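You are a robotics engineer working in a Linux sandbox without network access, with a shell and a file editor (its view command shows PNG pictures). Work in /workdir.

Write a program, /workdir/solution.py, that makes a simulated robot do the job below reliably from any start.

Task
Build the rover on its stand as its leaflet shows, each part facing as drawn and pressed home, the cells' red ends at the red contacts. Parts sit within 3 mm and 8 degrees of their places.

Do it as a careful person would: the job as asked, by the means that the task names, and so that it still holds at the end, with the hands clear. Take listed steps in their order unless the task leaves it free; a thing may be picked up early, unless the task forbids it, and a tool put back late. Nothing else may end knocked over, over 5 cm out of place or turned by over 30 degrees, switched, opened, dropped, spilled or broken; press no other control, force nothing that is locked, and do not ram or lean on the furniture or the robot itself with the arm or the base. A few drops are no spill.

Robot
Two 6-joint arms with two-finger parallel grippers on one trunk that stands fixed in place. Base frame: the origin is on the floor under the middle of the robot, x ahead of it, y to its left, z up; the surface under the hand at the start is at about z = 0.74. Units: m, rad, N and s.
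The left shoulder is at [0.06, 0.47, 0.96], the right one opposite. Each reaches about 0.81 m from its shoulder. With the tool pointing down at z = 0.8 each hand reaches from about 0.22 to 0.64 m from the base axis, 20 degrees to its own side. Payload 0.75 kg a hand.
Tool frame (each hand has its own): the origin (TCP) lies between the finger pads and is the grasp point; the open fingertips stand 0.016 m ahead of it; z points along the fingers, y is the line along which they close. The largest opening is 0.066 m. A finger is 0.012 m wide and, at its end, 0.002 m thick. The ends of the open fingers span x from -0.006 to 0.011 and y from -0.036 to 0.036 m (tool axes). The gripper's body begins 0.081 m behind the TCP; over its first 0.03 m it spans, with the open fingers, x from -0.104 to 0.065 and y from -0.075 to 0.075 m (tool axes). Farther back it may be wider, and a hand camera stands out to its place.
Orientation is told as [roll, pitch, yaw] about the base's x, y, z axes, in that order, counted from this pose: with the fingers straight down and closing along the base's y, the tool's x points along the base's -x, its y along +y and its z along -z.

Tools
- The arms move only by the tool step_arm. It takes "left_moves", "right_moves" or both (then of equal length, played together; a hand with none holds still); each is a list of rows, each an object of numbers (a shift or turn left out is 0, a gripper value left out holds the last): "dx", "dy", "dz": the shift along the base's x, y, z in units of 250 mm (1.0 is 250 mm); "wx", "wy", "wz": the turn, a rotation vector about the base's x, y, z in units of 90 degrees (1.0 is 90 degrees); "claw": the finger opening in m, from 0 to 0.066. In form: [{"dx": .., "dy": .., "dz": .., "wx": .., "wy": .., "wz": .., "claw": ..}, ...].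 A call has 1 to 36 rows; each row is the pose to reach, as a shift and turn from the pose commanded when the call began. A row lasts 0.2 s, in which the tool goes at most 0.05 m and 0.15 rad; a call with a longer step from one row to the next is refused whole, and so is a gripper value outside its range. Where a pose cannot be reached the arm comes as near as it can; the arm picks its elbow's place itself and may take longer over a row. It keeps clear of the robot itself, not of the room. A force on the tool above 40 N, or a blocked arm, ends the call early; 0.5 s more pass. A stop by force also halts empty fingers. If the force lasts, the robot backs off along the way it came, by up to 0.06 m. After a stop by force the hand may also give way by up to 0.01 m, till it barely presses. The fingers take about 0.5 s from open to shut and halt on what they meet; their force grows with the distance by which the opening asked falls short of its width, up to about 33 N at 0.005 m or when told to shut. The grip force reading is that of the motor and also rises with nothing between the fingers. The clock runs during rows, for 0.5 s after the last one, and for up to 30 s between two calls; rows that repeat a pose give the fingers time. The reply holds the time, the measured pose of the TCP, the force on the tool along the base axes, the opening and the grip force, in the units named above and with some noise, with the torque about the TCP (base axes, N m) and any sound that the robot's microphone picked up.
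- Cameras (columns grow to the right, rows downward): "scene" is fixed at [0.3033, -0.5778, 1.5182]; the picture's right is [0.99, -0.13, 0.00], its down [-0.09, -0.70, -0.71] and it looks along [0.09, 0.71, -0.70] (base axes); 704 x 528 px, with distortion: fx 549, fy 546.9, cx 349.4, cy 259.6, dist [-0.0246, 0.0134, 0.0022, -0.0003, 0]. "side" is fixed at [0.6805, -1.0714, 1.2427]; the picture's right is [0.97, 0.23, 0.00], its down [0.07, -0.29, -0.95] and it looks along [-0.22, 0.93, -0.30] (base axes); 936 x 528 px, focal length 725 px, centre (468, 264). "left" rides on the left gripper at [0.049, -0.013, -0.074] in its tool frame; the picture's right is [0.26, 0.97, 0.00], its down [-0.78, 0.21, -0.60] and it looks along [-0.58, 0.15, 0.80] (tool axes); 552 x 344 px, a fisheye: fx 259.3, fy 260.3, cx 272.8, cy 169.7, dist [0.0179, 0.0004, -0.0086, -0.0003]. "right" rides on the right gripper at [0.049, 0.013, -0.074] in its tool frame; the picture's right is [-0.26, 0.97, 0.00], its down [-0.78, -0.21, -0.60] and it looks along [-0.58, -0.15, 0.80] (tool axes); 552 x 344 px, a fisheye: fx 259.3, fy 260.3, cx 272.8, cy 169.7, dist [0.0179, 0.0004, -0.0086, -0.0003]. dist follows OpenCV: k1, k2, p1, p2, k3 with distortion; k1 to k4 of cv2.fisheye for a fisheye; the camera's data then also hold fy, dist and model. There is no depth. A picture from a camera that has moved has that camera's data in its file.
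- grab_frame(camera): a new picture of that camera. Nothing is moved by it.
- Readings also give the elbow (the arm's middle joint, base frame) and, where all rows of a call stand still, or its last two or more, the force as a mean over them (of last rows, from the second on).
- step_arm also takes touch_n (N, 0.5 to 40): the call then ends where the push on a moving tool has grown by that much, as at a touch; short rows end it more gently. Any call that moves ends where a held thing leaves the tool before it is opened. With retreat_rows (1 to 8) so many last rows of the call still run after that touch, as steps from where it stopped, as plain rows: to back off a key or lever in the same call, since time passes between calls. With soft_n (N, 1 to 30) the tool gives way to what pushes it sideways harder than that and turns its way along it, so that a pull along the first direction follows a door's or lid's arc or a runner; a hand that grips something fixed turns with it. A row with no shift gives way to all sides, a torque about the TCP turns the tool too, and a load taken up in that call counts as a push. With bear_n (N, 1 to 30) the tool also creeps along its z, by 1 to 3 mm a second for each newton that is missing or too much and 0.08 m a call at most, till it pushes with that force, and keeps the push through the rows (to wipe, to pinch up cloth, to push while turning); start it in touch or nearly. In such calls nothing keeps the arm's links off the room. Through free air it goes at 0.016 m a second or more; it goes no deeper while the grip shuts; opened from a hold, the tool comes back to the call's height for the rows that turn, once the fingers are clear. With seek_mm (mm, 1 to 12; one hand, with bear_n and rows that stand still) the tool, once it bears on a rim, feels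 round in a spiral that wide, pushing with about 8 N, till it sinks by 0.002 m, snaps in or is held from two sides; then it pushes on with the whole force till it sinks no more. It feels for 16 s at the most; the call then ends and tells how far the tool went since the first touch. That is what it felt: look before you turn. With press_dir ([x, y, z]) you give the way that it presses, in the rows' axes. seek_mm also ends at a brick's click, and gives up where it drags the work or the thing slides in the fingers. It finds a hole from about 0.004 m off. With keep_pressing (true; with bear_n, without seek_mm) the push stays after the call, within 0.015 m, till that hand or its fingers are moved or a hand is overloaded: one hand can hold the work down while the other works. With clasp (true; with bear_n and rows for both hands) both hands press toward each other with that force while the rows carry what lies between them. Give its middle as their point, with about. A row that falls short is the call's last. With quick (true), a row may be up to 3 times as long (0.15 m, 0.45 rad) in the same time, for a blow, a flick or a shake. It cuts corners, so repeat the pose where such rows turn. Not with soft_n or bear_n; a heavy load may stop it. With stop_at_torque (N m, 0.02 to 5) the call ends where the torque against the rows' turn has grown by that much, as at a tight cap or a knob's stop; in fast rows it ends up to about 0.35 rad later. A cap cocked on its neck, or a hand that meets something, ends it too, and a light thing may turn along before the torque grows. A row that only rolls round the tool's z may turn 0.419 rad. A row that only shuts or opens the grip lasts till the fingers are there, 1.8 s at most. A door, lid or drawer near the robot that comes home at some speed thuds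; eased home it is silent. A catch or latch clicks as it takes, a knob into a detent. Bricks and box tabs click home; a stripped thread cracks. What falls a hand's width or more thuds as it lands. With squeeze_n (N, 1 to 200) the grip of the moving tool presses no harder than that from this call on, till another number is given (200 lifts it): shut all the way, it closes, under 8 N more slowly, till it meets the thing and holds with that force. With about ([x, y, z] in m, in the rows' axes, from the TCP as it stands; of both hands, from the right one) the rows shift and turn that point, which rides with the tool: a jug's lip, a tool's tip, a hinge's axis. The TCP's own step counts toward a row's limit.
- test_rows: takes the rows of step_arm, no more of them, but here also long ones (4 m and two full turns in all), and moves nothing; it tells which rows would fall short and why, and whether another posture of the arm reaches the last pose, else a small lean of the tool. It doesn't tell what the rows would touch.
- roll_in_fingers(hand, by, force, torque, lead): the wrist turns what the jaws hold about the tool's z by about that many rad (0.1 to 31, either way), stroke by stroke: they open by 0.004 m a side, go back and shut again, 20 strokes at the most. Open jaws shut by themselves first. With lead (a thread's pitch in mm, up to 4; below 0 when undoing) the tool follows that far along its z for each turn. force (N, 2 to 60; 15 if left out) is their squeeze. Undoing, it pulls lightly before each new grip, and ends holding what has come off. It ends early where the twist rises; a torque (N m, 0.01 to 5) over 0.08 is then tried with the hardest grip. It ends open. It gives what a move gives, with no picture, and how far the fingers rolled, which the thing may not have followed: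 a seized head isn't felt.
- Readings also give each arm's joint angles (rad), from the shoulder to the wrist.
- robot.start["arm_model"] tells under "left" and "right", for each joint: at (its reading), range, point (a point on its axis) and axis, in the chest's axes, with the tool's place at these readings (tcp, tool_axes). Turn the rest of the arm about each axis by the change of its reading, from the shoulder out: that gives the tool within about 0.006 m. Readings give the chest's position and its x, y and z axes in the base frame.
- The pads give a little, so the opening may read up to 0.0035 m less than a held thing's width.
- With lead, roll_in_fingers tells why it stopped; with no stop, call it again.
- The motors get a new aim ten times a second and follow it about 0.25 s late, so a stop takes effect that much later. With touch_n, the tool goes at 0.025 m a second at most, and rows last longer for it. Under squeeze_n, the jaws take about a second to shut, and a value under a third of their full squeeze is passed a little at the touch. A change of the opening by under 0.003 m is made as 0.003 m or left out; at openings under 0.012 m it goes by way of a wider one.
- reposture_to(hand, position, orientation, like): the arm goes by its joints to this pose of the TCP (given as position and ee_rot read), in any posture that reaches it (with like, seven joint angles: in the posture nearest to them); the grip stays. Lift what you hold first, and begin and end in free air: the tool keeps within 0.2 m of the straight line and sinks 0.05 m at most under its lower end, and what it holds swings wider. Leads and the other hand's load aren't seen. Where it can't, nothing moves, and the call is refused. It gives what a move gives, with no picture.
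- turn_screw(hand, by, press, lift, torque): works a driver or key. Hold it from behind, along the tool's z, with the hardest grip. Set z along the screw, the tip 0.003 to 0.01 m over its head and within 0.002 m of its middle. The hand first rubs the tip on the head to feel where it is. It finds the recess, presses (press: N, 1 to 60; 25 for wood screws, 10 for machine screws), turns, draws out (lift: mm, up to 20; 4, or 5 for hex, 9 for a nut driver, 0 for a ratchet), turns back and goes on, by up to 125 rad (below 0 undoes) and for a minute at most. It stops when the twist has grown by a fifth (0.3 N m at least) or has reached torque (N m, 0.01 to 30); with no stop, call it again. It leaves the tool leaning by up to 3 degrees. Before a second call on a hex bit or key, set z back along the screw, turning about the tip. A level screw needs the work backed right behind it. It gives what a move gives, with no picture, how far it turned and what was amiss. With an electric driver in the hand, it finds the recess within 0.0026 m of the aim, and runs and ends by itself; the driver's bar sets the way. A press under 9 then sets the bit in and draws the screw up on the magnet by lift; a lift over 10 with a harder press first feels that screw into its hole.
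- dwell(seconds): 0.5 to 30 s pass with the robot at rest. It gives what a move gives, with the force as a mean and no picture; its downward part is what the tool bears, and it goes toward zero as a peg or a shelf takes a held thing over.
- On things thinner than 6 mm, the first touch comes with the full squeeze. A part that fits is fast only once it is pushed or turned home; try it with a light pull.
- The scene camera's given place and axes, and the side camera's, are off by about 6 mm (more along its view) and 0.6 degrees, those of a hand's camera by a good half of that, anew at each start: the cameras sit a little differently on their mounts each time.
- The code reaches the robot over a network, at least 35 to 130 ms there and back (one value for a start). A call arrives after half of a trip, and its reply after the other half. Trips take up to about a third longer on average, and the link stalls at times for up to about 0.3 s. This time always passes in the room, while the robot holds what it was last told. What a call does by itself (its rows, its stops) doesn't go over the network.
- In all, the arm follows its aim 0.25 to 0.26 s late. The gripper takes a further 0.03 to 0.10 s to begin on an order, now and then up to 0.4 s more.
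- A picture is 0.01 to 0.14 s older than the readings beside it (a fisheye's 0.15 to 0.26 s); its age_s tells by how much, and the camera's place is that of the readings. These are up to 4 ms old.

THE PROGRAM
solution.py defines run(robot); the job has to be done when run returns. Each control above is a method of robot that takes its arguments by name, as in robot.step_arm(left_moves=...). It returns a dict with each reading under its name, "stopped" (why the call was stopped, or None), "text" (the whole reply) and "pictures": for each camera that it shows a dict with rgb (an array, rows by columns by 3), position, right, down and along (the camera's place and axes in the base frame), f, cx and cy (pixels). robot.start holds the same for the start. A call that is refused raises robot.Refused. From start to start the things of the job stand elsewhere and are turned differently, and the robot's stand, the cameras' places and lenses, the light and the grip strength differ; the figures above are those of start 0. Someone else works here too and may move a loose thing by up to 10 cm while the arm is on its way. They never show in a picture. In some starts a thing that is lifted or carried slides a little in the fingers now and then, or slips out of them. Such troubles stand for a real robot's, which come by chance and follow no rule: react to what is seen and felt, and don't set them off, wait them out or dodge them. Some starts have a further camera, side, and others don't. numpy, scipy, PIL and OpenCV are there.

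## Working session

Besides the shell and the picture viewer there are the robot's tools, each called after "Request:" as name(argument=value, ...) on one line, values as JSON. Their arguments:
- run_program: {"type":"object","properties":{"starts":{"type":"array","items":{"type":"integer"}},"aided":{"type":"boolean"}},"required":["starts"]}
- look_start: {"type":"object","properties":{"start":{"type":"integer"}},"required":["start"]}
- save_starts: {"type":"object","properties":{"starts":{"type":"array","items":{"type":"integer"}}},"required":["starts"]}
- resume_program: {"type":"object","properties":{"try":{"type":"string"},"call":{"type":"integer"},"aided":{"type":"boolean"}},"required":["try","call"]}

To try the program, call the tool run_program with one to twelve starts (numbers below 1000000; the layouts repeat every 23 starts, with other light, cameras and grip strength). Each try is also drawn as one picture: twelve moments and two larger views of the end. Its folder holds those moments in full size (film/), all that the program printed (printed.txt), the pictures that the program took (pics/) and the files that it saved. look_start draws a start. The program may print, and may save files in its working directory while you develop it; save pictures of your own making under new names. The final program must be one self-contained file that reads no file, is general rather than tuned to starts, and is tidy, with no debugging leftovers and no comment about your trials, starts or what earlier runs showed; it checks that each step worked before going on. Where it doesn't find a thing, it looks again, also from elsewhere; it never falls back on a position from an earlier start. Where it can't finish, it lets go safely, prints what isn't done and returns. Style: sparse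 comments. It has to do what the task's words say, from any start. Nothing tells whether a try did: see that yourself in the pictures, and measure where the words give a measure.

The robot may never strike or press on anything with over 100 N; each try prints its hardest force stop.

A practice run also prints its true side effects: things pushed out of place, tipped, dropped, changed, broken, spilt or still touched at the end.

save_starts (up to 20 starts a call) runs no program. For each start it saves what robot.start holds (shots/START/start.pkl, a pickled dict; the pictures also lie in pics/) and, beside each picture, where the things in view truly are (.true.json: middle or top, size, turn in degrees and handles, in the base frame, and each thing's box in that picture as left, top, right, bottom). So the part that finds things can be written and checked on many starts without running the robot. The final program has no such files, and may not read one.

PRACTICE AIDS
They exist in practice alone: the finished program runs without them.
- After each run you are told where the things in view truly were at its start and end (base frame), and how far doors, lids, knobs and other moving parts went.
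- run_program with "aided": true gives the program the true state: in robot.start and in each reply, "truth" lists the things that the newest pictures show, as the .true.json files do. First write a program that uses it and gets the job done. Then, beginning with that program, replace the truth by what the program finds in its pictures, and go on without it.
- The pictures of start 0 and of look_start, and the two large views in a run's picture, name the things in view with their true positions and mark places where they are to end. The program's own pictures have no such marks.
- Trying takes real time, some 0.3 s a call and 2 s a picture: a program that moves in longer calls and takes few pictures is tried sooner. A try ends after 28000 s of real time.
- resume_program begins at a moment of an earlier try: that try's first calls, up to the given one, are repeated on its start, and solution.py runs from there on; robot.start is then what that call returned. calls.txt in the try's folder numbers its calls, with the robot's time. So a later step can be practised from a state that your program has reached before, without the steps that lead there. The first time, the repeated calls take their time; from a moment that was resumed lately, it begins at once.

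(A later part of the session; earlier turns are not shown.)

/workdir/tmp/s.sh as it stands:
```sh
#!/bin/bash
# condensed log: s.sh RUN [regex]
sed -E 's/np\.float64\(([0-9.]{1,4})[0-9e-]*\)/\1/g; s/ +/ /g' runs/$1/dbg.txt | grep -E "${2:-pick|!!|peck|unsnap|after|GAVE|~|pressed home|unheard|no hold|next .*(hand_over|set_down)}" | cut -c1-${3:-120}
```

```bash
cd /workdir && cat src/j_build.py; cat t_dev.py
```

```text
# ---------------------------------------------------------------- handling parts

class Dropped(Trouble):
    """A part has left the fingers."""


class Handler(Finder):
    """Picks parts up, regrasps them and sets them down."""

    @staticmethod
    def held(part):
        return part.holder.tool @ part.grip

    @staticmethod
    def close_on(arm, part, seen, G, width, skew=(0, 0)):
        """From the standoff: moves the fingers round a part seen at this pose and shuts them; gives the grip."""
        T = skewed(seen @ G, skew)
        if not arm.glide(T @ pose((0, 0, -15)), 0.3) or arm.creep(T, PAD, T[:3, 2], 7) > 2.5:
            raise Trouble(f"the fingers can't get round the {part.name}")
        error = between(pose(PAD), inv(G) @ inv(seen) @ arm.tool @ pose(PAD)) * (1, 0, 1, 0, 1, 0)
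        arm.grip(0)
        dbg("closed", part.name, error[[0, 2]], "gap %.1f of %.1f" % (arm.gap, width), arm.reading("grasp_force"))
        if not max(0.9 * width - 2.5, 0.15) < arm.gap < width + 3:
            raise Trouble(f"the {part.name} isn't between the fingers")
        return inv(G @ nudged(pose(PAD), error) @ pose(-PAD))

    def let_go(self, arm, T):
        """Opens the fingers as far as there is room, leaving their part at pose T, and draws the hand back."""
        part, opening = arm.load, arm.gap + np.array([16, 12, 9, 6.0])
        arm.load = part.holder = None
        roomy = clearance(self.obstacles(part), *hand_at(np.array([arm.tool] * 4), opening, arm.side)) > 1
        part.T = T
        arm.grip(opening[roomy.argmax() if roomy.any() else -1])
        self.withdraw(arm)

    def withdraw(self, arm):
        tool = arm.tool
        ways = [STANDOFF * unit(k * EZ - tool[:3, 2]) for k in (0, 0.4, 1, 3)]
        rooms = [self.room(arm, np.array([arm.joints(shifted(tool, way * k)) for k in (0.25, 0.5, 1)])).min()
                 if np.isfinite(arm.strain(shifted(tool, way)[None])[1][0]) else -np.inf for way in ways]
        arm.glide(shifted(tool, ways[np.argmax(np.minimum(rooms, 1) - np.arange(4) * 0.3)]), 0.2)

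    def fetch(self, part, seat, lift):
        """Picks a part up from where it was just examined."""
        seen, part.T = part.T, shifted(part.T, -self.sunk(part) * EZ)
        for cost, arm, G, width, skew in Plan(self, part, seat).picks()[:10]:
            self.park(self.other(arm))
            T, opening = skewed(part.T @ G, skew), width + OPEN + 0.3 * np.abs(skew).sum()
            route = self.route(arm, arm.joints(T @ BACK), opening)
            dbg("pick", part.name, arm.name, "cost %.1f" % cost, skew, width, G[:3, 2], apply(G, PAD), "sunk %.1f" % (seen - part.T)[2, 3], "" if route else "NO ROUTE")
            if route:
                break
        else:
            raise Trouble(f"the {part.name} can't be reached")
        try:
            if not arm.follow(route, claw=opening):
                raise Trouble("the arm was stopped on its way")
            seen, score = self.match(part, seen, [self.look(arm, part)], (2, 2, 1), (2, 2, 4))
            if score < FAINTEST:
                raise Trouble(f"the {part.name} isn't where it was seen")
            part.grip = self.close_on(arm, part, seen, G, width, skew)
        except Trouble:
            arm.shunned.append(T)
            arm.grip(opening)
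            self.withdraw(arm)
            raise
        arm.load, part.holder, part.width, part.likeness = part, arm, width, score
        arm.glide(shifted(arm.tool, lift), 0.2)
        try:
            self.check_grip(arm)
        except Dropped:
            arm.shunned.append(T)
            raise

    def check_grip(self, arm, witness=None):
        """Looks at how the part sits in the fingers, with the other hand's camera too if that is the witness."""
        part = arm.load
        pictures = [self.look(hand, part) for hand in (witness, arm) if hand]
        pictures, tool = [p for p in pictures[:-1] if p.sighted] + pictures[-1:], arm.tool
        alone, T = len(pictures) == 1, tool @ part.grip
        seen, score = self.match(part, T, pictures, (2, 0.5, 1.5) if alone else 2.5, (2, 6, 2) if alone else (3, 6, 3), tool[:3, :3])
        if score < 0.6 * part.likeness or not alone:
            wider = self.match(part, T, pictures, (6, 1.5, 6), (6, 25, 6), tool[:3, :3])
            seen, score = wider if wider[1] > score + 0.1 else (seen, score)
        dbg("grip" if alone else "watch", part.name, "%.2f" % score, "gap %.1f" % arm.gap, ang(between(part.grip @ pose(part.kind.tip), inv(tool) @ seen @ pose(part.kind.tip))), "BLIND" * bool(witness and alone))
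        if arm.gap < 0.6 and (part.width > 3 or score < FAINTEST):
            part.T, self.jolted = T, True
            arm.load = part.holder = None
            raise Dropped(f"the {part.name} has slipped out")
        if score > 0.1:
            part.grip, part.likeness = inv(tool) @ seen, score if alone else part.likeness

    def carry(self, arm, T):
        """Brings the held part to a pose."""
        self.travel(arm, arm.joints(T @ inv(arm.load.grip)), pace=0.7)
        self.check_grip(arm)

    def hand_over(self, giver, T, G, width):
        part, taker = giver.load, self.other(giver)
        self.carry(giver, T)
        self.travel(taker, taker.joints(self.held(part) @ G @ BACK), width + OPEN)
        seen, score = self.match(part, self.held(part), [self.look(taker, part)], 2, 2)
        try:
            if score < FAINTEST:
                raise Trouble(f"the {taker.name} hand can't make out the {part.name}")
            grip = self.close_on(taker, part, seen, G, width)
        except Trouble:
            taker.grip(width + OPEN)
            taker.glide(taker.tool @ BACK, 0.3)
            raise
        giver.grip(part.width + OPEN)
        giver.load, taker.load = None, part
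        part.holder, part.grip, part.width, part.likeness = taker, grip, width, score
        giver.glide(giver.tool @ BACK, 0.2)
        giver.glide(giver.tool @ BACK)
        self.park(giver)
        self.check_grip(taker)

    def set_down(self, arm, T):
        part = arm.load
        self.carry(arm, shifted(T, 30 * EZ))
        arm.glide(shifted(T, 8 * EZ) @ inv(part.grip), 0.3)
        arm.creep(shifted(T, -1.5 * EZ) @ inv(part.grip), apply(part.grip, part.shape.middle), -EZ)
        self.let_go(arm, self.held(part))


# ---------------------------------------------------------------- building

SNAP_FORCE, HOLD_FORCE, STEPS = 28, 10, 18
FOOTING = (-65.7, 80.3)
RESTS = np.array([(74, 0), (42.6, 7), (42.6, -7), (13.1, 0), (-26.9, 10), (-26.9, -10)])


class Builder(Handler):
    """Sets the parts in and presses them home."""

    def place(self, seat, like, height=0.0):
        return shifted(self.rover @ seat.T @ like, -height * seat.push)

    def touch(self, arm, spots, costs, way, avoid=None):
        """Sets the shut fingertips on the best of these spots; gives the point of the tool that touches."""
        Ts, tips, costs = touches(arm, spots, costs, way, self.obstacles(), avoid)
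        for T, tip, cost in zip(Ts[:40:4], tips[::4], costs[::4]):
            route = self.route(arm, arm.joints(shifted(T, -30 * way)), 0)
            if route and arm.follow(route, claw=0):
                self.look(arm)
                dbg("touch", arm.name, apply(T, tip), T[:3, 2], "cost %.1f" % cost)
                if arm.glide(shifted(T, -8 * way), 0.3):
                    arm.creep(shifted(T, 5 * way), tip, way, 5)
                    return tip
        raise Trouble(f"the {arm.name} hand finds no way to press")

    def lift_off(self, arm, point, way):
        arm.ease(point, way)
        arm.glide(shifted(arm.tool, -30 * way), 0.2)

    def swept(self, arm, seat):
        """Spheres that fill the room which an arm takes as it works at a seat."""
        tools = [shifted(arm.tool, k * seat.push) for k in (-20, 0, seat.depth + 12)]
        centres, radii = self.bulk(arm, np.array([arm.joints(T) for T in tools]))
        return centres.reshape(-1, 3), np.tile(radii, len(tools))

    @contextlib.contextmanager
    def steadied(self, worker, seat):
        """Holds the chassis down with the other hand where a push on this seat could tip it."""
        arm, x, tip = self.other(worker), (self.rover @ seat.T)[0, 3], None
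        if not FOOTING[0] < x < FOOTING[1] - 5:
            spots = apply(self.rover, np.c_[RESTS, np.full(len(RESTS), 200)])
            spots[:, 2] -= [cast(self.bodies(), spot + (0, 2, 0), -EZ[None])[0][0] for spot in spots]
            reach = np.maximum(spots[:, 0] - FOOTING[0] if x < 0 else FOOTING[1] - spots[:, 0], 1)
            try:
                tip = self.touch(arm, spots, (130 / reach) ** 2, -EZ, self.swept(worker, seat))
            except Trouble:
                dbg("no hold")
                if x < FOOTING[0] - 5:
                    raise
        try:
            for _ in range(5):
                if tip is not None and arm.push(-EZ) < HOLD_FORCE - 1:
                    arm.bear(HOLD_FORCE + 1, tip, -EZ)
            yield
        finally:
            if tip is not None:
                self.lift_off(arm, tip, -EZ)

    def watch(self, arm, seat, eyes):
        """Looks at the held part from a second side too, another one than the last of these eyes."""
        part, helper = arm.load, self.other(arm)
        marks = apply(self.held(part), np.vstack([part.skin[:6], [part.kind.tip] * 3]))
        with contextlib.suppress(Trouble):
            self.go_to_view(helper, marks, 160 + part.shape.radius / 3, elevation=35, but=[part],
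                            unlike=[(arm.tool @ arm.mount)[:3, 3]] + eyes[-1:], avoid=self.swept(arm, seat))
            eyes.append((helper.tool @ helper.mount)[:3, 3])
            dbg("  eyes", length(eyes[-1] - marks.mean(0)), np.degrees(np.arccos(unit(eyes[-1] - marks.mean(0)) @ unit((arm.tool @ arm.mount)[:3, 3] - marks.mean(0)))))
        self.check_grip(arm, helper)

    def line_up(self, arm, seat, like, eyes):
        """Holds the part just off its socket."""
        part = arm.load
        for again in (False, True, True):
            if not arm.glide(self.place(seat, like, seat.depth + 10) @ inv(part.grip), 0.2):
                raise Trouble("the arm was stopped on its way")
            grip = part.grip
            if again:
                self.check_grip(arm, self.other(arm))
            else:
                self.watch(arm, seat, eyes)
            if (np.array(part.kind.gap(grip, part.grip)) < (2.5, 2.5 * DEG)).all():
                return

    def drive(self, arm, seat, like):
        """Feels for the socket and, once the part stands in it, presses it in."""
        part, snaps = arm.load, self.link.snaps
        point, T = apply(part.grip, part.kind.tip), self.place(seat, like) @ inv(part.grip)
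        for radius in (1.5, 3.0, 0):
            left = arm.creep(T, point, seat.push, seat.depth)
            dbg("  feel", apply(arm.tool, point) - apply(T, point), "push %.1f" % arm.push(seat.push), arm.force)
            if left < seat.inside or self.link.snaps > snaps:
                return self.press(arm, point, seat.push, left, snaps)
            if radius:
                arm.wiggle(radius, point, seat.push)
        arm.ease(point, seat.push)

    def press(self, arm, point, way, travel, snaps):
        """Pushes ever harder until a part has snapped home since that count, then eases off."""
        begin, full, self.jolted = apply(arm.tool, point), 0, True
        for _ in range(20):
            moved = apply(arm.tool, point) - begin
            dbg("  press", moved, "push %.1f" % arm.push(way), arm.force, self.link.snaps - snaps)
            full += arm.push(way) > SNAP_FORCE - 2
            if self.link.snaps > snaps or full > 2 or length(np.cross(moved, way)) > 5 or moved @ way > travel + 3 + 0.2 * arm.push(way):
                break
            arm.bear(SNAP_FORCE, point, way)
        arm.ease(point, way)
        dbg("  eased", apply(arm.tool, point) - begin, "push %.1f" % arm.push(way), arm.force)

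    def perched(self, part, seat, T):
        """Whether a part at pose T stands in its socket."""
        goal = self.place(seat, pose())
        error = apply(T, part.kind.tip) - apply(goal, part.kind.tip)
        return (part.kind.gap(T, goal)[1] < 8 * DEG and length(np.cross(error, seat.push)) < 2.2
                and -3 < -error @ seat.push < seat.inside + 0.5)

    def settle(self, part, seat):
        part.seat, part.T = seat, self.place(seat, pose())

    def insert(self, arm, seat, like):
        """Sets the held part in its socket and lets go once it has snapped home or stands there safely."""
        part, snaps, eyes = arm.load, self.link.snaps, []
        self.carry(arm, self.place(seat, like, seat.depth + 25))
        for attempt in range(3):
            self.line_up(arm, seat, like, eyes)
            dbg("peck", part.name, attempt)
            try:
                with self.steadied(arm, seat):
                    self.drive(arm, seat, like)
            except Trouble as trouble:
                dbg("!", trouble)
                arm.ease(PAD, seat.push)
            if self.link.snaps == snaps:
                self.watch(arm, seat, eyes)
                dbg("unsnapped", part.name, ang(between(self.place(seat, like) @ pose(part.kind.tip), self.held(part) @ pose(part.kind.tip))))
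            if self.link.snaps > snaps or self.perched(part, seat, self.held(part)):
                self.let_go(arm, self.held(part))
                if self.link.snaps > snaps:
                    self.settle(part, seat)
                self.look(arm)
                dbg_after(self, arm, part, seat, like)
                return
            arm.glide(shifted(arm.tool, -(seat.depth + 5) * seat.push), 0.1)
        arm.shunned.append(self.place(seat, like) @ inv(part.grip))
        raise Trouble(f"the {part.name} doesn't go in")

    def press_home(self, part, seat):
        """Presses a part that stands in its socket home with the fingertips."""
        goal, snaps = self.place(seat, pose()), self.link.snaps
        height = (apply(goal, part.kind.tip) - apply(part.T, part.kind.tip)) @ seat.push
        spots, costs = apply(goal, seat.tops) - height * seat.push, np.zeros(len(seat.tops))
        arm = min(self.arms, key=lambda arm: touches(arm, spots, costs, seat.push, self.obstacles())[2].min(initial=99))
        self.park(self.other(arm))
        part.pressed += 1
        tip = self.touch(arm, spots, costs, seat.push)
        arm.shunned.append(arm.tool)
        try:
            with self.steadied(arm, seat):
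                self.press(arm, tip, seat.push, max(height, 0) + 1, snaps)
        finally:
            self.lift_off(arm, tip, seat.push)
            if self.link.snaps > snaps:
                self.settle(part, seat)
        self.look(arm)
        dbg("pressed home", part.name, bool(part.seat), "%.1f" % height)

    def take(self, part, seat):
        """Picks a loose part up, or presses it home if it stands in its socket."""
        self.examine(part)
        if not self.perched(part, seat, part.T):
            return self.fetch(part, seat, 30 * EZ)
        shift, turn = part.kind.gap(part.T, self.place(seat, pose()))
        dbg("perched", part.name, "%.1f %.1f" % (shift, turn / DEG), part.pressed)
        if part.pressed < 2:
            self.press_home(part, seat)
        elif shift < 2 and turn < 4 * DEG:
            self.settle(part, seat)
        else:
            self.fetch(part, seat, -(seat.depth + 12) * seat.push)

    def forward(self, part, seat):
        """Seats a held part, or has it grasped anew where that is the better way."""
        arm, G, plan = part.holder, inv(part.grip), Plan(self, part, seat)
        direct, part.pressed = plan.seating(arm, G[None], np.array([part.width]), 1.5)[0], 0
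        ways = [(direct.min(), self.insert, (seat, part.kind.symmetries[direct.argmin()]))]
        if direct.min() > RELAY:
            for _ in range(3):
                ways += [(cost, self.hand_over, rest) for cost, *rest in plan.meetings(arm, G, part.width)[:1]]
                ways += [(cost, self.set_down, rest) for cost, *rest in plan.relays(arm, G, part.width)[:1]]
                if min(way[0] for way in ways) < np.inf:
                    break
                plan.sweep({arm: plan.grasps.costs for arm in self.arms})
        cost, action, arguments = min(ways, key=lambda way: way[0])
        dbg("next", part.name, arm.name, [(way[1].__name__, round(float(way[0]), 1)) for way in ways])
        self.park(self.other(arm))
        if np.isfinite(cost):
            action(arm, *arguments)
        else:
            self.put_aside(arm, plan)

    def put_aside(self, arm, plan):
        for flat in (True, False):
            costs, Ts = plan.lay_downs(arm, inv(arm.load.grip), arm.load.width, flat)
            if len(costs):
                return self.set_down(arm, Ts[costs.argmin()])
        raise Trouble(f"no place to leave the {arm.load.name}")

    def fill(self, seat):
        """Brings a part to a seat, with a little less room to spare after each setback."""
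        self.leeway, shaken, reason = 0.0, False, "it doesn't go in"
        for arm in self.arms:
            arm.shunned = []
        for _ in range(STEPS):
            spare = [part for part in self.parts if part.name == seat.name and not part.seat]
            part = min(spare, key=lambda part: -1 if part.holder else np.inf if part.T is None else length(part.middle - seat.T[:3, 3]))
            if part.T is None:
                self.survey()
                if all(part.T is None for part in spare):
                    raise Trouble(f"no {seat.name} is in sight")
                continue
            try:
                if shaken and part.holder:
                    self.check_grip(part.holder)
                shaken = False
                (self.forward if part.holder else self.take)(part, seat)
            except (Missing, Dropped) as trouble:
                dbg("!!", trouble)
                near, part.T, reason = part.middle, None, trouble
                self.survey(near)
            except Trouble as trouble:
                dbg("!!", trouble)
                self.leeway, shaken, reason = min(self.leeway + 0.5, 2), True, trouble
            if part.seat:
                return
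        raise Trouble(reason)

    def finish(self):
        """Lays down whatever is still held and takes the hands away."""
        for arm in sorted(self.arms, key=lambda arm: bool(arm.load)):
            with contextlib.suppress(Trouble):
                if arm.load:
                    self.put_aside(arm, Plan(self, arm.load, next(seat for seat in SEATS if seat.name == arm.load.name)))
            with contextlib.suppress(Trouble):
                self.park(arm)


def run(robot):
    builder = Builder(robot, [Part(seat.name) for seat in SEATS])
    try:
        builder.survey(pictures=builder.set_up())
        for seat in SEATS:
            builder.fill(seat)
    except Trouble as trouble:
        print(f"Not finished: {trouble}. Not in place:", ", ".join(part.name for part in builder.parts if not part.seat))
    builder.finish()
import pickle, time, re, traceback, os
np.set_printoptions(precision=1, suppress=True, linewidth=250)
DEV = dict(b=None, lines=[], pics=[], matches=[], calls=[], shots=[], truth={}, failed=[])
def ang(step): return np.array(step) * [1, 1, 1, 57.3, 57.3, 57.3]
def extra(r):
    return " | ".join(l for l in r["text"].split("\n") if not re.match(r"(t|left_[a-z_ ]+|right_[a-z_ ]+|chest [a-z]+|.* joints allow a turn.*|stops so far):", l))[:300]
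def dbg(*a):
    b = DEV["b"]
    line = "%4.0f c%d p%d " % (b.link.reply["t"], len(DEV["calls"]), len(DEV["pics"]) - 1) + " ".join(str(x) for x in a)
    open("dbg.txt", "a").write(line + "\n")
def dbg_match(part, T, found, pictures, outlines, score):
    ims = []
    for picture, outline in zip(pictures, outlines):
        X = apply(found, part.shape.middle); c = picture.project(X)[0]; r = 1.25 * part.shape.radius * picture.focal[0] / length(X - picture.T[:3, 3]) + 12; k = 260 / (2 * r)
        M = np.array([[k, 0, 130 - k * c[0]], [0, k, 130 - k * c[1]]]); im = cv2.warpAffine((255 * (picture.rgb / 255.) ** .65).astype(np.uint8), M, (260, 260), flags=cv2.INTER_CUBIC)
        for uv, a in list(zip(outline.pixels @ M[:, :2].T + M[:, 2], outline.weights)): cv2.circle(im, tuple((uv * 16).astype(int)), 10, (0, 255, 0) if a > .4 else (255, 0, 255), -1, cv2.LINE_AA, 4)
        text = "p%d %s %.2f w%.2f" % (len(DEV["pics"]) - 1, part.name, score, outline.weights.mean() if len(outline.weights) else 0)
        cv2.putText(im, text, (3, 14), 0, .42, (0, 0, 0), 3); cv2.putText(im, text, (3, 14), 0, .42, (255, 255, 0), 1); ims.append(im)
    os.makedirs("m", exist_ok=True); cv2.imwrite("m/%03d_%03d.jpg" % (len(DEV["pics"]) - 1, len(DEV["matches"])), np.hstack(ims)[..., ::-1])
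    DEV["matches"].append(dict(pic=len(DEV["pics"]) - 1, name=part.name, prior=T, found=found, score=score, cam=[p.T for p in pictures], grey=[p.grey for p in pictures], w=[o.weights.mean() if len(o.weights) else 0 for o in outlines]))
def dbg_after(b, arm, part, seat, like):
    pictures = [p for p in (b.look(hand, part) for hand in b.arms) if p.sighted]
    if pictures:
        seen, score = b.match(part, part.T, pictures, 2, 3); goal = b.place(seat, pose())
        dbg("after", part.name, bool(part.seat), len(pictures), "%.2f" % score, apply(seen, part.kind.tip) - apply(goal, part.kind.tip), "%.1f" % (part.kind.gap(seen, goal)[1] / DEG), "w", np.array(DEV["matches"][-1]["w"]) * 10)
class TimeUp(Exception): pass
_fill = Builder.fill
def _go_on(self, seat):
    try: _fill(self, seat)
    except Trouble as trouble:
        dbg("GAVE UP", seat.name, trouble); DEV["failed"].append(seat.name); self.finish()
        spare = [p for p in self.parts if p.name == seat.name and not p.seat]
        part = min(spare, key=lambda p: -1 if p.holder else np.inf if p.T is None else length(p.middle - seat.T[:3, 3])); part.seat = "abandoned"
        if part.holder: part.holder.grip(66); part.holder.load = part.holder = None; part.T = None
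        if part.T is None: part.T = pose((0, 0, -500))
        if seat.name == "computer": raise
Builder.fill = _go_on
def dbg_step(arm, left, aside, turn, way):
    b = DEV["b"]
    open("steps.txt", "a").write("%4.0f c%d %s left %.1f aside %s turn %s push %.1f F %s lag %s\n" % (b.link.reply["t"], len(DEV["calls"]), arm.name, left, aside, turn * 57.3, arm.push(way), arm.force, arm.lag * 1e3))
def dbg_sight(arm, b, T, outline, doubt):
    open("sight.txt", "a").write("%4.0f p%d %s doubt %.1f jolted %d step %s n %.0f w %.2f\n" % (b.link.reply["t"], len(DEV["pics"]) - 1, arm.name, doubt, b.jolted, ang(between(b.rover, T)), outline.weights.sum(), outline.weights.mean() if len(outline.weights) else 0))
class Spy:
    def __init__(s, robot): s.r, s.start, s.Refused = robot, robot.start, robot.Refused
    def step_arm(s, **k):
        r = s.r.step_arm(**k); DEV["calls"].append((k, {a: v for a, v in r.items() if a not in ("pictures", "truth")})); DEV["shots"].append([a.aim for a in DEV["b"].arms])
        if r["t"] > 2700: raise TimeUp()
        if r["stopped"] or re.search("heard|reach|crack|clear|short", extra(r)): dbg("  ~", r["stopped"], extra(r))
        return r
    def grab_frame(s, camera):
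        r = s.r.grab_frame(camera=camera); b = DEV["b"]; DEV["calls"].append((camera, None)); d = r["pictures"][camera]
        DEV["pics"].append(dict(cam=camera, data={k: v for k, v in d.items() if k != "rgb"}, jpg=cv2.imencode(".png", d["rgb"])[1], truth=r.get("truth"), q=[a.q for a in b.arms], gap=[a.gap for a in b.arms], tool=[a.tool for a in b.arms],
                                mount=[a.mount for a in b.arms], scene=b.scene_camera, rover=b.rover, easel=[T for _, T in b.easel], parts=[(p.name, p.T, p.holder and p.holder.name, p.grip, bool(p.seat)) for p in b.parts]))
        return r
_run, _init = run, Bench.__init__
def _spy_init(self, robot, parts):
    DEV["b"] = self; _init(self, robot, parts)
Bench.__init__ = _spy_init
def run(robot):
    t0 = time.process_time()
    try: _run(Spy(robot))
    except Exception: print(traceback.format_exc()[-900:])
    b = DEV["b"]
    print("t %.0f cpu %.0f pics %d calls %d seated %d" % (b.link.reply["t"], time.process_time() - t0, len(DEV["pics"]), len(DEV["calls"]), sum(isinstance(p.seat, Seat) for p in b.parts)), DEV["failed"])
    pickle.dump(dict(aims=DEV["shots"], pics=DEV["pics"], matches=DEV["matches"], calls=DEV["calls"], arms=[dict(mount=a.mount, shoulder=a.chain.shoulder, heading=a.chain.heading, sightings=a.calibration.sightings) for a in b.arms]), open("log.pkl", "wb"))
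```

```bash
cd /workdir && cat /sys/fs/cgroup/memory.events /sys/fs/cgroup/memory.peak /sys/fs/cgroup/memory.max 2>&1; dmesg 2>&1 | tail -5; free -m; cat runs/016_start5/printed.txt | tail -5; for s in 1 2 3 7 9 11 12 17 22; do tail -1 runs/016_start$s/printed.txt; done
```

```text
cat: /sys/fs/cgroup/memory.events: No such file or directory
cat: /sys/fs/cgroup/memory.peak: No such file or directory
cat: /sys/fs/cgroup/memory.max: No such file or directory
bash: line 191: dmesg: command not found
               total        used        free      shared  buff/cache   available
Mem:            3984         351        3409          13         458        3633
Swap:              0           0           0
t 1475 cpu 146 pics 222 calls 999 seated 16 []
t 2696 cpu 262 pics 390 calls 1672 seated 7 ['fuse', 'lamp', 'lamp']
t 2700 cpu 291 pics 436 calls 1670 seated 11 ['fuse', 'motor board', 'range sensor']
t 1501 cpu 163 pics 234 calls 984 seated 15 ['mast']
t 2376 cpu 224 pics 334 calls 1591 seated 15 ['fuse']
t 2283 cpu 222 pics 341 calls 1478 seated 14 ['fuse', 'range sensor']
t 1605 cpu 154 pics 237 calls 1108 seated 16 []
t 1692 cpu 156 pics 242 calls 1071 seated 15 ['range sensor']
t 1748 cpu 174 pics 255 calls 1161 seated 15 ['scanner']
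t 2198 cpu 234 pics 324 calls 1402 seated 15 ['heat sink']
```

```bash
cd /workdir && cat src/c_models.py; cat V.py | head -80
```

```text
# ---------------------------------------------------------------- shapes
# The world's origin is on the mat under the middle of the chassis. A part's origin is the
# middle of the end that goes in first, and its axes are the world's once it is in place.

def both(*values):
    return itertools.product(*[(-v, v) for v in values])


def chassis():
    deck = 54.6
    solids = [box("blue", (0, 0), (110.0, 41.37), (51.80, deck), corner=2.0),
              box("black", (-55.55, 0), (9.00, 7.55), (deck, 68.45), 1.70),
              box("black", (-81.40, 0), (3.80, 7.50), (deck, 69.40), 1.40),
              box("black", (-104.25, 0), (5.30, 17.65), (deck, 63.05), 2.45),
              box("black", (63.60, -28.80), (3.55, 9.80), (deck, 63.41), 2.30),
              rod("black", (86.60, 0), [(10.65, deck), (10.65, 77.50)], 7.30)]
    for side in (-1, 1):
        solids.append(rod("black", (-58.55, side * 30.75), [(6.80, deck), (6.80, 63.40)], 4.60))
        for x in (-30.70, 44.90):
            solids += [rod("white", (x, side * 21.90), [(2.90, deck), (2.90, 81.50)]),
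                       rod("white", (x, side * 21.90), [(1.44, 81.50), (1.44, 85.40), (0.5, 87.40)])]
        for x in (-38.75, 52.90):
            solids.append(box("yellow", (x, side * 29.0), (17.60, 10.60), (30.00, 51.80)))
        for x in (-44.50, 59.00):
            solids += [rod("white", (x, 40.70), [(4.80, side * 39.6), (4.80, side * 46.70)], axis="y"),
                       rod("white", (x, 40.70), [(2.60, side * 46.70), (2.60, side * 57.90), (1.2, side * 60.60)], axis="y")]
    for x in (-9.80, 24.00):
        solids += [box("black", (x, 0), (12.35, 36.60), (deck, 56.50)),
                   box("black", (x, 34.80), (5.95, 1.90), (56.50, 72.30)),
                   box("red", (x, -34.80), (5.95, 1.90), (56.50, 72.30)),
                   box("red", (x, -24.80), (6.00, 7.00), (56.50, 56.8))]
        solids += [box("black", (x + a, b), (1.30, 2.91), (56.50, 66.30)) for a, b in both(11.00, 19.85)]
    return solids


def fixtures():
    plates = [((7.3, 0), (88, 41.2)), ((-97.5, 159.5), (42, 42)), ((92.1, 239.3), (32, 95)), ((102.1, -224.2), (25, 110)),
              ((-2.7, -224.2), (18, 100)), ((-102.6, -214.2), (13, 35)), ((-67.5, 274.6), (30, 19.5))]
    pockets = [((102.1, -224.2), (9.3, 7.8), 16.7), ((102.1, -296.2), (4.3, 8.1), 15.7), ((-2.7, -156.2), (5.9, 16), 12.8),
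               ((-2.7, -216.2), (4.1, 10.4), 11.7), ((-102.6, -214.2), (5.9, 18.3), 12.8)]
    pockets += [((x, 159.8), (12.5, 35.8), 10) for x in (-115.7, -75.7)]
    pockets += [((92.2, 171 + 46 * k), (26.5, 13.4), 14) for k in range(4)]
    solids = [box("white", at, half, (0, 4)) for at, half in plates]
    solids += [box("white", at, half, (4, top), 2.9) for at, half, top in pockets]
    solids += [rod("white", (-2.7, y), [(7.0, 4), (7.0, 12.9)], 3.8) for y in (-258.1, -298.1)]
    solids += [box("white", (-67.5, y), (30, 4), (4, 10)) for y in (259.1, 289.5)]
    return solids + [rod("white", (102.1, -146.2), [(9.8, 4), (9.8, 16.8)], 6.3), box("white", (7.3, 0), (73, 14), (4, 51))]


def bench():
    return [box("mat", (112.5, 0), (304.5, 393.5), (-1.0, 0), corner=20.0),
            box("wood", (150, -400), (367, 833), (-30, -1.0))]


def next_station():
    return [box("blind", (150, -730), (367, 230), (0, 120))]


def leaflet():
    return [box("paper", (0, 0), (1.5, 213.5), (0, 299.0))]


def leaflet_foot():
    return [box("paper", (95.5, 0), (95.5, 213.5), (0, 2.0))]


def cell():
    return [rod("red", (0, 9.0), [(9.0, -32.5), (9.0, -20.00)], axis="y"),
            rod("lime", (0, 9.0), [(9.0, -20.00), (9.0, 32.5)], axis="y")]


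def lamp():
    return [rod("silver", (0, 0), [(3.5, 0), (3.5, 8.0)]),
            rod("orange", (0, 0), [(7.0, 8.0), (7.0, 19.0), (5.6, 22.8), (0.5, 24.0)])]


def fuse():
    return [box("silver", (0, 0), (0.8, 7.3), (0, 7.0)),
            box("pink", (0, 0), (2.5, 9.5), (7.0, 20.0))]


def computer():
    solids = [box("green", (0, 0), (44.0, 28.0), (0, 1.6), corner=2.5),
              box("black", (6.0, 0), (12.2, 12.2), (1.6, 6.2), 1.8),
              box("black", (6.0, 0), (7.5, 7.5), (1.6, 2.4)),
              box("black", (-27.0, 0), (4.6, 14.7), (1.6, 9.6), 1.8)]
    solids += [box("silver", (35.5, y), (8.4, 7.2), (1.6, 16.6)) for y in (-8.0, 8.0)]
    return solids + [rod("silver", at, [(3.2, 1.6), (3.2, 1.7)], 1.6) for at in both(38.0, 22.0)]


def motor_board():
    solids = [box("black", (0, 0), (2.2, 12.5), (0, 7.5)),
              box("red", (0, 0), (12.0, 20.0), (7.5, 9.1)),
              box("black", (6.0, 0), (3.5, 5.5), (9.1, 9.9))]
    for side in (-1, 1):
        solids += [box("blue", (-7.0, side * 10.0), (4.3, 9.0), (9.1, 18.7)),
                   rod("silver", (7.0, side * 14.0), [(3.4, 9.1), (3.4, 19.0)])]
    return solids


def heat_sink():
    pins = (-8.7, -2.9, 2.9, 8.7)
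    return [box("copper", (0, 0), (10.0, 10.0), (0, 5.0))] + [
        box("copper", (x, y), (1.3, 1.3), (5.0, 16.0)) for x in pins for y in pins]


def scanner():
    return [rod("black", (0, 0), [(6.0, 0), (6.0, 12.0)]),
            rod("white", (0, 0), [(21.0, 12.0), (21.0, 21.8)]),
            rod("black", (0, 0), [(19.3, 21.8), (19.3, 28.8)]),
            rod("white", (0, 0), [(21.0, 28.8), (21.0, 33.8), (19.1, 36.0)])]


def bumper():
    return [box("black", (0, 0), (2.6, 15.0), (0, 8.0)),
            box("red", (0, 0), (6.0, 50.0), (8.0, 20.0), corner=3.0)]


def mast():
    return [box("grey", (0, 0), (6.0, 4.5), (0, 12.0)),
            box("grey", (0, 0), (8.0, 6.6), (12.0, 74.60)),
            box("grey", (-2.00, 0), (11.00, 17.0), (74.60, 102.0)),
            rod("black", (0, 88.0), [(7.0, -18.0), (7.0, -12.0)], axis="x")]


def range_sensor():
    return [box("black", (0, 0), (1.2, 5.0), (0, 11.0)),
            box("teal", (0, 0), (1.2, 22.5), (11.0, 32.0))] + [
        rod("silver", (y, 21.8), [(8.0, -13.6), (8.0, -1.2)], axis="x") for y in (-13.0, 13.0)]


def wheel():
    return [rod("black", (0, 0), [(26.2, -9.7), (27.7, -8.0), (27.7, 8.0), (26.2, 9.7)], 21.1, axis="y"),
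            rod("yellow", (0, 0), [(21.1, -8.9), (21.1, 8.9)], 5.9, axis="y"),
            rod("yellow", (0, 0), [(5.9, -10.0), (5.9, 10.0)], 3.9, axis="y")]


def fingers(gap, colour):
    blade = [(x, y, 16) for x in (-3.05, 6.7) for y in (-0.05, 2.15)] + [(17.7, 6.2, -36), (17.7, 25, -36), (-19, 25, -36)]
    blade += [(-28.5, 7.3, -57), (-28.5, 27.1, -57), (18.2, 7.3, -57), (18.2, 27.1, -57)]
    boss = loft([(circle(9.6), y) for y in (7.5, 26.6)], (16.8, -49.2), "y")
    root = loft([(rectangle(19.1, 9.5), z) for z in (-81, -57)], (-0.9, 17.5), "z")
    return [(colour, (np.array(points) + (0, gap / 2, 0)) * (1, side, 1), None, 0, "z")
            for side in (1, -1) for points in (blade, boss, root)]


def palm():
    return [box("blind", (0, 0), (22, 75), (-120, -81)), box("blind", (-32, 0), (72, 34), (-135, -82)),
            rod("blind", (0, 0), [(40, -200), (40, -135)])]


@functools.cache
def hand_spheres(side):
    """Centres, radii and, for the fingers, the side to which they open; far from the tips they leave more room."""
    rows = []
    for h in (1.2, 3.5, 6.5, 10.3, 15, 21, 28.5, 38, 50, 65, 83):
        k = min(h, 58)
        r = 1.0 + 0.16 * k
        for x in np.linspace(-3.05 - 0.35 * k + r, 6.7 + 0.21 * k - r, 4 if h < 5 else 3):
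            rows += [(x, s * (0.12 * k + r), 16 - h, r + 0.05 * h, s) for s in (-1, 1)]
    rows += [(17, s * 17, -49, 15, s) for s in (-1, 1)]
    rows += [(0, y, -99, 27, 0) for y in (-56, -28, 0, 28, 56)]
    rows += [(0, 0, -130, 44, 0), (0, 0, -165, 44, 0), (0, 0, -200, 50, 0), (-45, 0, -112, 27, 0),
             (-80, -8, -104, 34, 0), (-80, 8, -104, 34, 0), (52, 13 * side, -86, 23, 0), (35, 13 * side, -110, 23, 0)]
    rows = np.array(rows)
    return rows[:, :3], rows[:, 3], rows[:, 4]


def hand_at(Ts, gap, side=0):
    """Spheres that fill a hand at each tool pose."""
    centres, radii, opening = hand_spheres(side)
    local = centres + (np.minimum(gap, 66.0)[..., None] * opening / 2)[..., None] * EY
    return local @ np.swapaxes(Ts[..., :3, :3], -1, -2) + Ts[..., None, :3, 3], radii
import pickle,json,time,sys,glob,os,re
for _f in sorted(glob.glob('/workdir/src/*.py')): exec(compile(open(_f).read(),_f,'exec'))
def dbg(*a): print(*a)
def dbg_match(*a): pass
dbg_step=dbg_sight=dbg_match
np.set_printoptions(precision=2,suppress=True,linewidth=170)
def start(s): return pickle.load(open(f'/workdir/shots/{s}/start.pkl','rb'))
def gam(rgb,g=.65): return (255*(rgb/255.)**g).astype(np.uint8)
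def overlay(p,outlines,sc=3,box=None,g=.65):
    im=cv2.resize(gam(p.rgb,g),None,fx=sc,fy=sc,interpolation=cv2.INTER_CUBIC)
    for o in outlines:
        w=getattr(o,'weights',np.ones(len(o.pixels)))
        for (u,v),a in zip(o.pixels,w): cv2.circle(im,(int(((u+.5)*sc-.5)*16),int(((v+.5)*sc-.5)*16)),13,(0,255,0) if a>.4 else (255,0,255),-1,cv2.LINE_AA,4)
    if box is not None: im=im[max(0,int(box[1]*sc)):int(box[3]*sc),max(0,int(box[0]*sc)):int(box[2]*sc)]
    return im
def around(p,shape,T,size=300,outl=None,pad=1.15,text='',draw=True):
    X=apply(T,shape.middle); c=p.project(X)[0]; r=pad*shape.radius*p.focal[0]/np.linalg.norm(X-p.T[:3,3])+4; k=size/(2*r)
    M=np.array([[k,0,size/2-k*c[0]],[0,k,size/2-k*c[1]]]); im=cv2.warpAffine(gam(p.rgb),M,(size,size),flags=cv2.INTER_CUBIC)
    if draw:
        o=outl or Outline(p,shape,T,[b for b in p.bodies if b[0] is not shape or apart(b[1],T)[0]>8],max(1.5,5/k)); w=getattr(o,'weights',np.ones(len(o.pixels)))
        for uv,a in zip(o.pixels@M[:,:2].T+M[:,2],w): cv2.circle(im,tuple((uv*16).astype(int)),13,(0,255,0) if a>.4 else (255,0,255),-1,cv2.LINE_AA,4)
    if text: cv2.putText(im,text,(3,14),0,.45,(0,0,0),3); cv2.putText(im,text,(3,14),0,.45,(255,255,0),1)
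    return im
def sheet(ims,nc,out='/workdir/tmp/a.png'):
    H=max(i.shape[0] for i in ims); W=max(i.shape[1] for i in ims)
    ims=[np.pad(i,((0,H-i.shape[0]),(0,W-i.shape[1]),(0,0))) for i in ims]
    while len(ims)%nc: ims.append(ims[0]*0)
    cv2.imwrite(out,np.vstack([np.hstack(ims[i:i+nc]) for i in range(0,len(ims),nc)])[...,::-1])
def truth0(s):
    T={}
    for f in glob.glob(f'/workdir/shots/{s%23}/pics/000_*.true.json'):
        for t in json.load(open(f))['things']: T[(t['name'],tuple(t['centre']))]=t
    return list(T.values())
def centre(s):
    w=min([t['centre'] for t in truth0(s) if t['name']=='rover wheel'],key=lambda c:c[1])
    return np.array([w[0]*1000-93,w[1]*1000-172,740])
def ang(step): return np.array(step)*[1,1,1,57.3,57.3,57.3]
class Replay:
    def __init__(s,run):
        D=s.D=pickle.load(open(f'/workdir/runs/{run}/log.pkl','rb')); s.dz=pose((0,0,-2.4*run.startswith('010'))); s.log=D['log']; s.n=int(run.split('start')[1]); s.c=centre(s.n); s.cal=[]
        for k,a in enumerate(D['arms']):
            c=Calibration(Chain(2*k-1,a['shoulder'],a['heading'])); S=a['sightings']; c.add(*S[0]); c.sightings=list(S[:-1]); c.add(*S[-1]); c.add(*c.sightings.pop()); s.cal.append(c)
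        T=D['easel']; s.fixed=STATION+[(LEAFLET,T),(LEAFLET_FOOT,T@inv(LEAFLET_LEAN))]
        s.racked=[(CELL,pose((-115.7+40*k,159.8,4))) for k in range(2)]+[(WHEEL,pose((92.2,171+46*k,31))) for k in range(4)]
    def pic(s,i,extra=[]):
        e=s.log[i]; p=Picture(e['data']); tools=[s.dz@c.predict(q)[0] for c,q in zip(s.cal,e['q'])]
        k={'left':0,'right':1}.get(e['cam']); T=s.dz@s.D['scene'] if k is None else tools[k]@s.D['arms'][k]['mount']
        p.hands=[(finger_shape(round(g) or -2),t) for g,t in zip(e['gap'],tools)]
        return p.posed(T,s.fixed+s.racked+extra+p.hands)
CELL,WHEEL=Shape(cell()),Shape(wheel())
NAMES={'rover computer':'computer','rover heat sink':'heat sink','motor board':'motor board','rover fuse':'fuse','rover lamp':'lamp','laser scanner':'scanner','camera mast':'mast','range sensor':'range sensor','rover bumper':'bumper','rover wheel':'wheel','rover cell':'cell'}
def groups(R):
    G={}
    for i,e in enumerate(R.log):
        if isinstance(e['tag'],tuple) and e['tag'][0] in NAMES: G.setdefault((NAMES[e['tag'][0]],tuple(e['tag'][1])),[]).append(i)
    return G
class FakeRobot:
    def __init__(s,n): s.start=start(n)
def offline(run, cls=None):
    """A bench with a replay's calibration and parts found from its pictures."""
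    R=Replay(run); R.racked=[]
    b=(cls or Finder)(FakeRobot(R.n),[Part(x.name) for x in SEATS]); b.easel=R.fixed[3:]; b.margin=20
    for a,c,d in zip(b.arms,R.cal,R.D['arms']):
        a.chain=c.chain; a.calibration=c; a.mount=d['mount']
        T=a.motors.forward(a.home); b.link.reply[a.name+'_position']=T[:3,3]/1000; b.link.reply[a.name+'_ee_rot']=Rotation.from_matrix(T[:3,:3]@TOOL_DOWN).as_euler('xyz')
    f=f'/workdir/tmp/found_{run}.pkl'
    if not os.path.exists(f):
        C=Chart([R.pic(i) for i in range(17)])
        for p in b.lost(): b.identify(p,C)
        pickle.dump([p.T for p in b.parts],open(f,'wb'))
    for p,T in zip(b.parts,pickle.load(open(f,'rb'))):
        p.T=T.copy()
        if p.name not in RACKED: p.T[2,3]-=min(p.kind.lowest(p.T),0) if p.kind.lowest(p.T)<0 else p.kind.lowest(p.T)*(p.kind.lowest(p.T)<3)
    return b
class Log:
    def __init__(s,run):
        D=s.D=pickle.load(open(f'/workdir/runs/{run}/log.pkl','rb')); s.n=int(run.split('start')[1]); s.c=centre(s.n); s.calls,s.pics,s.matches=D['calls'],D['pics'],D['matches']
    def pic(s,i,but=()):
        e=s.pics[i]; p=Picture(dict(e['data'],rgb=cv2.imdecode(e['jpg'],1))); k={'left':0,'right':1}.get(e['cam'])
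        p.hands=[(finger_shape(round(g) or -2),t) for g,t in zip(e['gap'],e['tool'])]
```

```bash
cd /workdir && tmp/s.sh 016_start1 "pick|!!|peck|unsnap|after|GAVE|~|pressed home|unheard|no hold|next .*(hand_over|set_down)|examine|closed|perched" 150 | sed -n 1,140p
```

```text
 101 c44 p19 examine lamp [-0.6 -0.6 -0.6] [] (13.7, 2.84)
 106 c46 p20 examine lamp [-0.6 -0.7 -0.7] [] (14.2, 2.86)
 120 c51 p22 examine lamp [0. 0. 0.] [0.03] (9.82, 1.57)
 122 c53 p23 examine lamp [0. 0. 0.] [0.02] (11.8, 1.63)
 174 c77 p34 examine cell [1.5 0.6 0.5] [0.55] (1.04, 0.02)
 174 c77 p34 pick cell left cost 2.9 (0, 0) 18.0 [ 0.3 -0. -1. ] [-0.9 0. 12.5] sunk 0.2 
 191 c87 p35 closed cell [0.1 3. ] gap 17.0 of 18.0 32.6
 193 c89 p36 next cell left [('insert', inf), ('set_down', 7.1)]
 211 c101 p39 examine cell [1.6 1.1 0.7] [0.66] (1.73, 0.02)
 216 c102 p39 pick cell right cost 0.8 (0, 0) 18.0 [-1. -0. -0.3] [1.2 0. 9.3] sunk -0.5 
 232 c114 p40 closed cell [0.5 3.3] gap 17.0 of 18.0 33.0
 250 c123 p44 peck cell 0
 261 c134 p44 ~ None heard: snap
 268 c141 p47 after cell True 2 1.06 [0.3 0.9 1.7] 3.1 w [6.7 6.8]
 279 c146 p49 examine cell [1.5 1.2 0.9] [0.88] (0.84, 0.03)
 284 c147 p49 pick cell left cost 3.4 (0, 0) 18.0 [ 0. 0. -1.] [-0. -4. 12.6] sunk 0.0 
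 299 c159 p50 closed cell [1.2 0.3] gap 17.0 of 18.0 32.9
 310 c167 p54 peck cell 0
 325 c181 p54 ~ None heard: snap
 332 c188 p57 after cell True 2 1.05 [ 0.2 0.4 -0.4] 0.5 w [5.5 6.4]
 342 c193 p59 examine fuse [2. 1.7 1.6] [1.22] (1.32, 0.02)
 342 c193 p59 pick fuse left cost 10.9 (0, 0) 20.0 [-1. 0. 0.] [ 3.6 -0. 10. ] sunk 0.3 
 354 c202 p60 closed fuse [-0.4 0.1] gap 18.3 of 20.0 32.8
 356 c204 p61 next fuse left [('insert', inf), ('hand_over', 8.5)]
 382 c221 p63 closed fuse [0.3 1.6] gap 17.7 of 19.0 33.1
 407 c239 p71 peck fuse 0
 433 c258 p73 unsnapped fuse [ 0.1 -1.5 4.7 0.5 4.4 -0.4]
 438 c263 p76 after fuse False 2 1.20 [0.7 0.2 5. ] 2.0 w [3.9 6.8]
 450 c268 p78 examine fuse [1. 0.9 0.7] [0.61] (1.24, 0.04)
 450 c268 p78 perched fuse 4.1 6.3 0
 485 c292 p80 pressed home fuse False 4.0
 491 c296 p82 examine fuse [0.7 0.7 0.7] [0.57] (2.37, 0.38)
 491 c296 p82 pick fuse right cost 1.8 (0, 0) 5.0 [-0. -0.7 -0.7] [ 0. 0. 17.] sunk 0.0 
 510 c307 p83 closed fuse [-0.4 -0.4] gap 4.0 of 5.0 32.3
 522 c318 p89 peck fuse 0
 546 c332 p91 unsnapped fuse [ 0.4 1.2 5.6 0.7 -1.1 0.6]
 558 c338 p93 peck fuse 1
 579 c354 p95 unsnapped fuse [ 1.3 3.5 7. 1.5 0.9 -0.7]
 586 c359 p97 peck fuse 2
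 614 c377 p99 unsnapped fuse [ 2.7 3. 8.7 2.1 -0.4 0.5]
 616 c378 p99 !! the fuse doesn't go in
 629 c386 p103 peck fuse 0
 654 c402 p105 unsnapped fuse [ 2.2 1.8 8. -0.5 -0.4 0.3]
 665 c408 p107 peck fuse 1
 694 c427 p109 unsnapped fuse [-0.5 2.6 6.9 -0.4 -0.2 0.4]
 705 c433 p111 peck fuse 2
 730 c448 p113 unsnapped fuse [ 0.5 0.5 5.7 -0.5 1.2 -0.1]
 732 c449 p113 !! the fuse doesn't go in
 744 c457 p117 peck fuse 0
 770 c473 p119 unsnapped fuse [ 1. 1.8 6. 1. -0.4 -0.3]
 782 c479 p121 peck fuse 1
 802 c495 p123 unsnapped fuse [-0.7 2.2 7.3 0.7 1.3 -0.6]
 813 c501 p125 peck fuse 2
 836 c516 p127 unsnapped fuse [0.6 1.5 5.8 0.7 1.9 0.4]
 839 c517 p127 !! the fuse doesn't go in
 851 c525 p131 peck fuse 0
 876 c541 p133 unsnapped fuse [ 3.2 2.1 7.9 1.3 -0.7 -0.5]
 888 c547 p135 peck fuse 1
 919 c567 p137 unsnapped fuse [0.3 0.2 5.5 1.2 0.6 0.1]
 931 c573 p139 peck fuse 2
 953 c590 p141 unsnapped fuse [0.5 1.2 6.8 1.1 1.3 0.1]
 955 c591 p141 !! the fuse doesn't go in
 966 c599 p145 peck fuse 0
 994 c616 p147 unsnapped fuse [ 2. 3.3 7.4 1.1 -0.6 0.1]
1006 c622 p149 peck fuse 1
1031 c638 p151 unsnapped fuse [0.7 1.5 6.2 0.8 0.4 0.3]
1043 c644 p153 peck fuse 2
1065 c661 p155 unsnapped fuse [ 1. 2.1 7.3 1.6 0.4 -0.7]
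1068 c662 p155 !! the fuse doesn't go in
1079 c670 p159 peck fuse 0
1099 c685 p161 unsnapped fuse [ 1.8 1.1 6.4 1.4 0.8 -0.4]
1106 c690 p163 peck fuse 1
1134 c708 p165 unsnapped fuse [ 3.6 2.9 9.3 1.2 -0.6 -0.2]
1145 c714 p167 peck fuse 2
1170 c730 p169 unsnapped fuse [ 2.7 2.8 8.3 1. -0.6 0.7]
1173 c731 p169 !! the fuse doesn't go in
1184 c739 p173 peck fuse 0
1209 c757 p175 unsnapped fuse [0.7 4.2 7.1 1.4 1.2 0.1]
1216 c762 p177 peck fuse 1
1239 c780 p179 unsnapped fuse [ 3.9 2.3 7.8 0.7 -0.2 -0.2]
1246 c785 p181 peck fuse 2
1266 c801 p183 unsnapped fuse [0.4 1.2 5.2 0.8 1.4 0.6]
1269 c802 p183 !! the fuse doesn't go in
1280 c810 p187 peck fuse 0
1304 c827 p189 unsnapped fuse [ 2.1 2.7 6.3 1.6 -0.4 0.1]
1315 c833 p191 peck fuse 1
1345 c853 p193 unsnapped fuse [ 0.6 4.8 6.1 1.7 0.5 -0.2]
1356 c859 p195 peck fuse 2
1385 c878 p197 unsnapped fuse [1.2 3.2 8. 1.5 1.7 0.1]
1388 c879 p197 !! the fuse doesn't go in
1401 c887 p201 peck fuse 0
1426 c904 p203 unsnapped fuse [ 0.3 0.6 6.2 -0.2 1.4 1.2]
1436 c909 p205 peck fuse 1
1460 c926 p207 unsnapped fuse [ 2.6 0.6 8.1 -0.6 0.3 -1.5]
1470 c932 p209 peck fuse 2
1492 c946 p211 unsnapped fuse [0.1 0.4 5.9 0.7 0.9 0.6]
1495 c947 p211 !! the fuse doesn't go in
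1506 c955 p215 peck fuse 0
1528 c972 p217 unsnapped fuse [ 0.7 0.9 7.1 -0.8 -0.4 0.2]
1538 c978 p219 peck fuse 1
1564 c995 p221 unsnapped fuse [-0.1 1.7 6. 0.3 3.3 0.3]
1576 c1001 p223 peck fuse 2
1601 c1017 p225 unsnapped fuse [ 3.4 1.9 10.3 -0.5 -2.1 0.5]
1604 c1018 p225 !! the fuse doesn't go in
1615 c1026 p229 peck fuse 0
1633 c1039 p231 unsnapped fuse [ 0.1 0. 5.3 -0.6 0.4 0.1]
1644 c1045 p233 peck fuse 1
1670 c1062 p235 unsnapped fuse [ 3.1 1.8 8.2 1.1 1.2 -0.4]
1679 c1067 p237 peck fuse 2
1698 c1081 p239 unsnapped fuse [0.1 1.5 5.6 1.6 0.5 0.5]
1701 c1082 p239 !! the fuse doesn't go in
1714 c1090 p243 peck fuse 0
1742 c1108 p245 unsnapped fuse [0.2 0.7 5.2 0.4 0.6 1.5]
1753 c1114 p247 peck fuse 1
1778 c1131 p249 unsnapped fuse [ 2. 1. 7.8 0.3 1.1 -0.2]
1788 c1137 p251 peck fuse 2
1814 c1154 p253 unsnapped fuse [1.6 1.4 8.2 0.6 1.4 0.5]
1816 c1155 p253 !! the fuse doesn't go in
1827 c1163 p257 peck fuse 0
1856 c1183 p259 unsnapped fuse [ 3.4 3.8 10.2 1.3 0.5 -0.1]
1865 c1188 p261 peck fuse 1
1887 c1202 p263 unsnapped fuse [ 1. 1.6 6.1 0. -0.3 0.2]
1896 c1207 p265 peck fuse 2
1918 c1221 p267 unsnapped fuse [ 3. 3.1 9. 1.6 0.2 -1.6]
1921 c1222 p267 !! the fuse doesn't go in
1921 c1222 p267 GAVE UP fuse the fuse doesn't go in
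1955 c1239 p270 examine lamp [1. 0.7 0.7] [0.72] (1.83, 0.02)
1955 c1239 p270 !! the lamp can't be reached
1966 c1244 p272 examine lamp [1. 1. 0.9] [0.64] (0.28, 0.02)
1966 c1244 p272 !! the lamp can't be reached
1974 c1248 p274 examine lamp [1. 1. 0.7] [0.65] (0.68, 0.02)
1974 c1248 p274 !! the lamp can't be reached
1985 c1252 p276 examine lamp [1. 1. 1.] [0.68] (0.32, 0.00)
1985 c1252 p276 !! the lamp can't be reached
2000 c1257 p278 examine lamp [1. 1. 0.6] [0.64] (0.0, 0.01)
2000 c1257 p278 !! the lamp can't be reached
2011 c1262 p280 examine lamp [1. 0.9 0.7] [0.66] (0.17, 0.04)
2011 c1262 p280 !! the lamp can't be reached
2021 c1267 p282 examine lamp [1. 0.9 0.7] [0.71] (0.99, 0.02)
2021 c1267 p282 !! the lamp can't be reached
```

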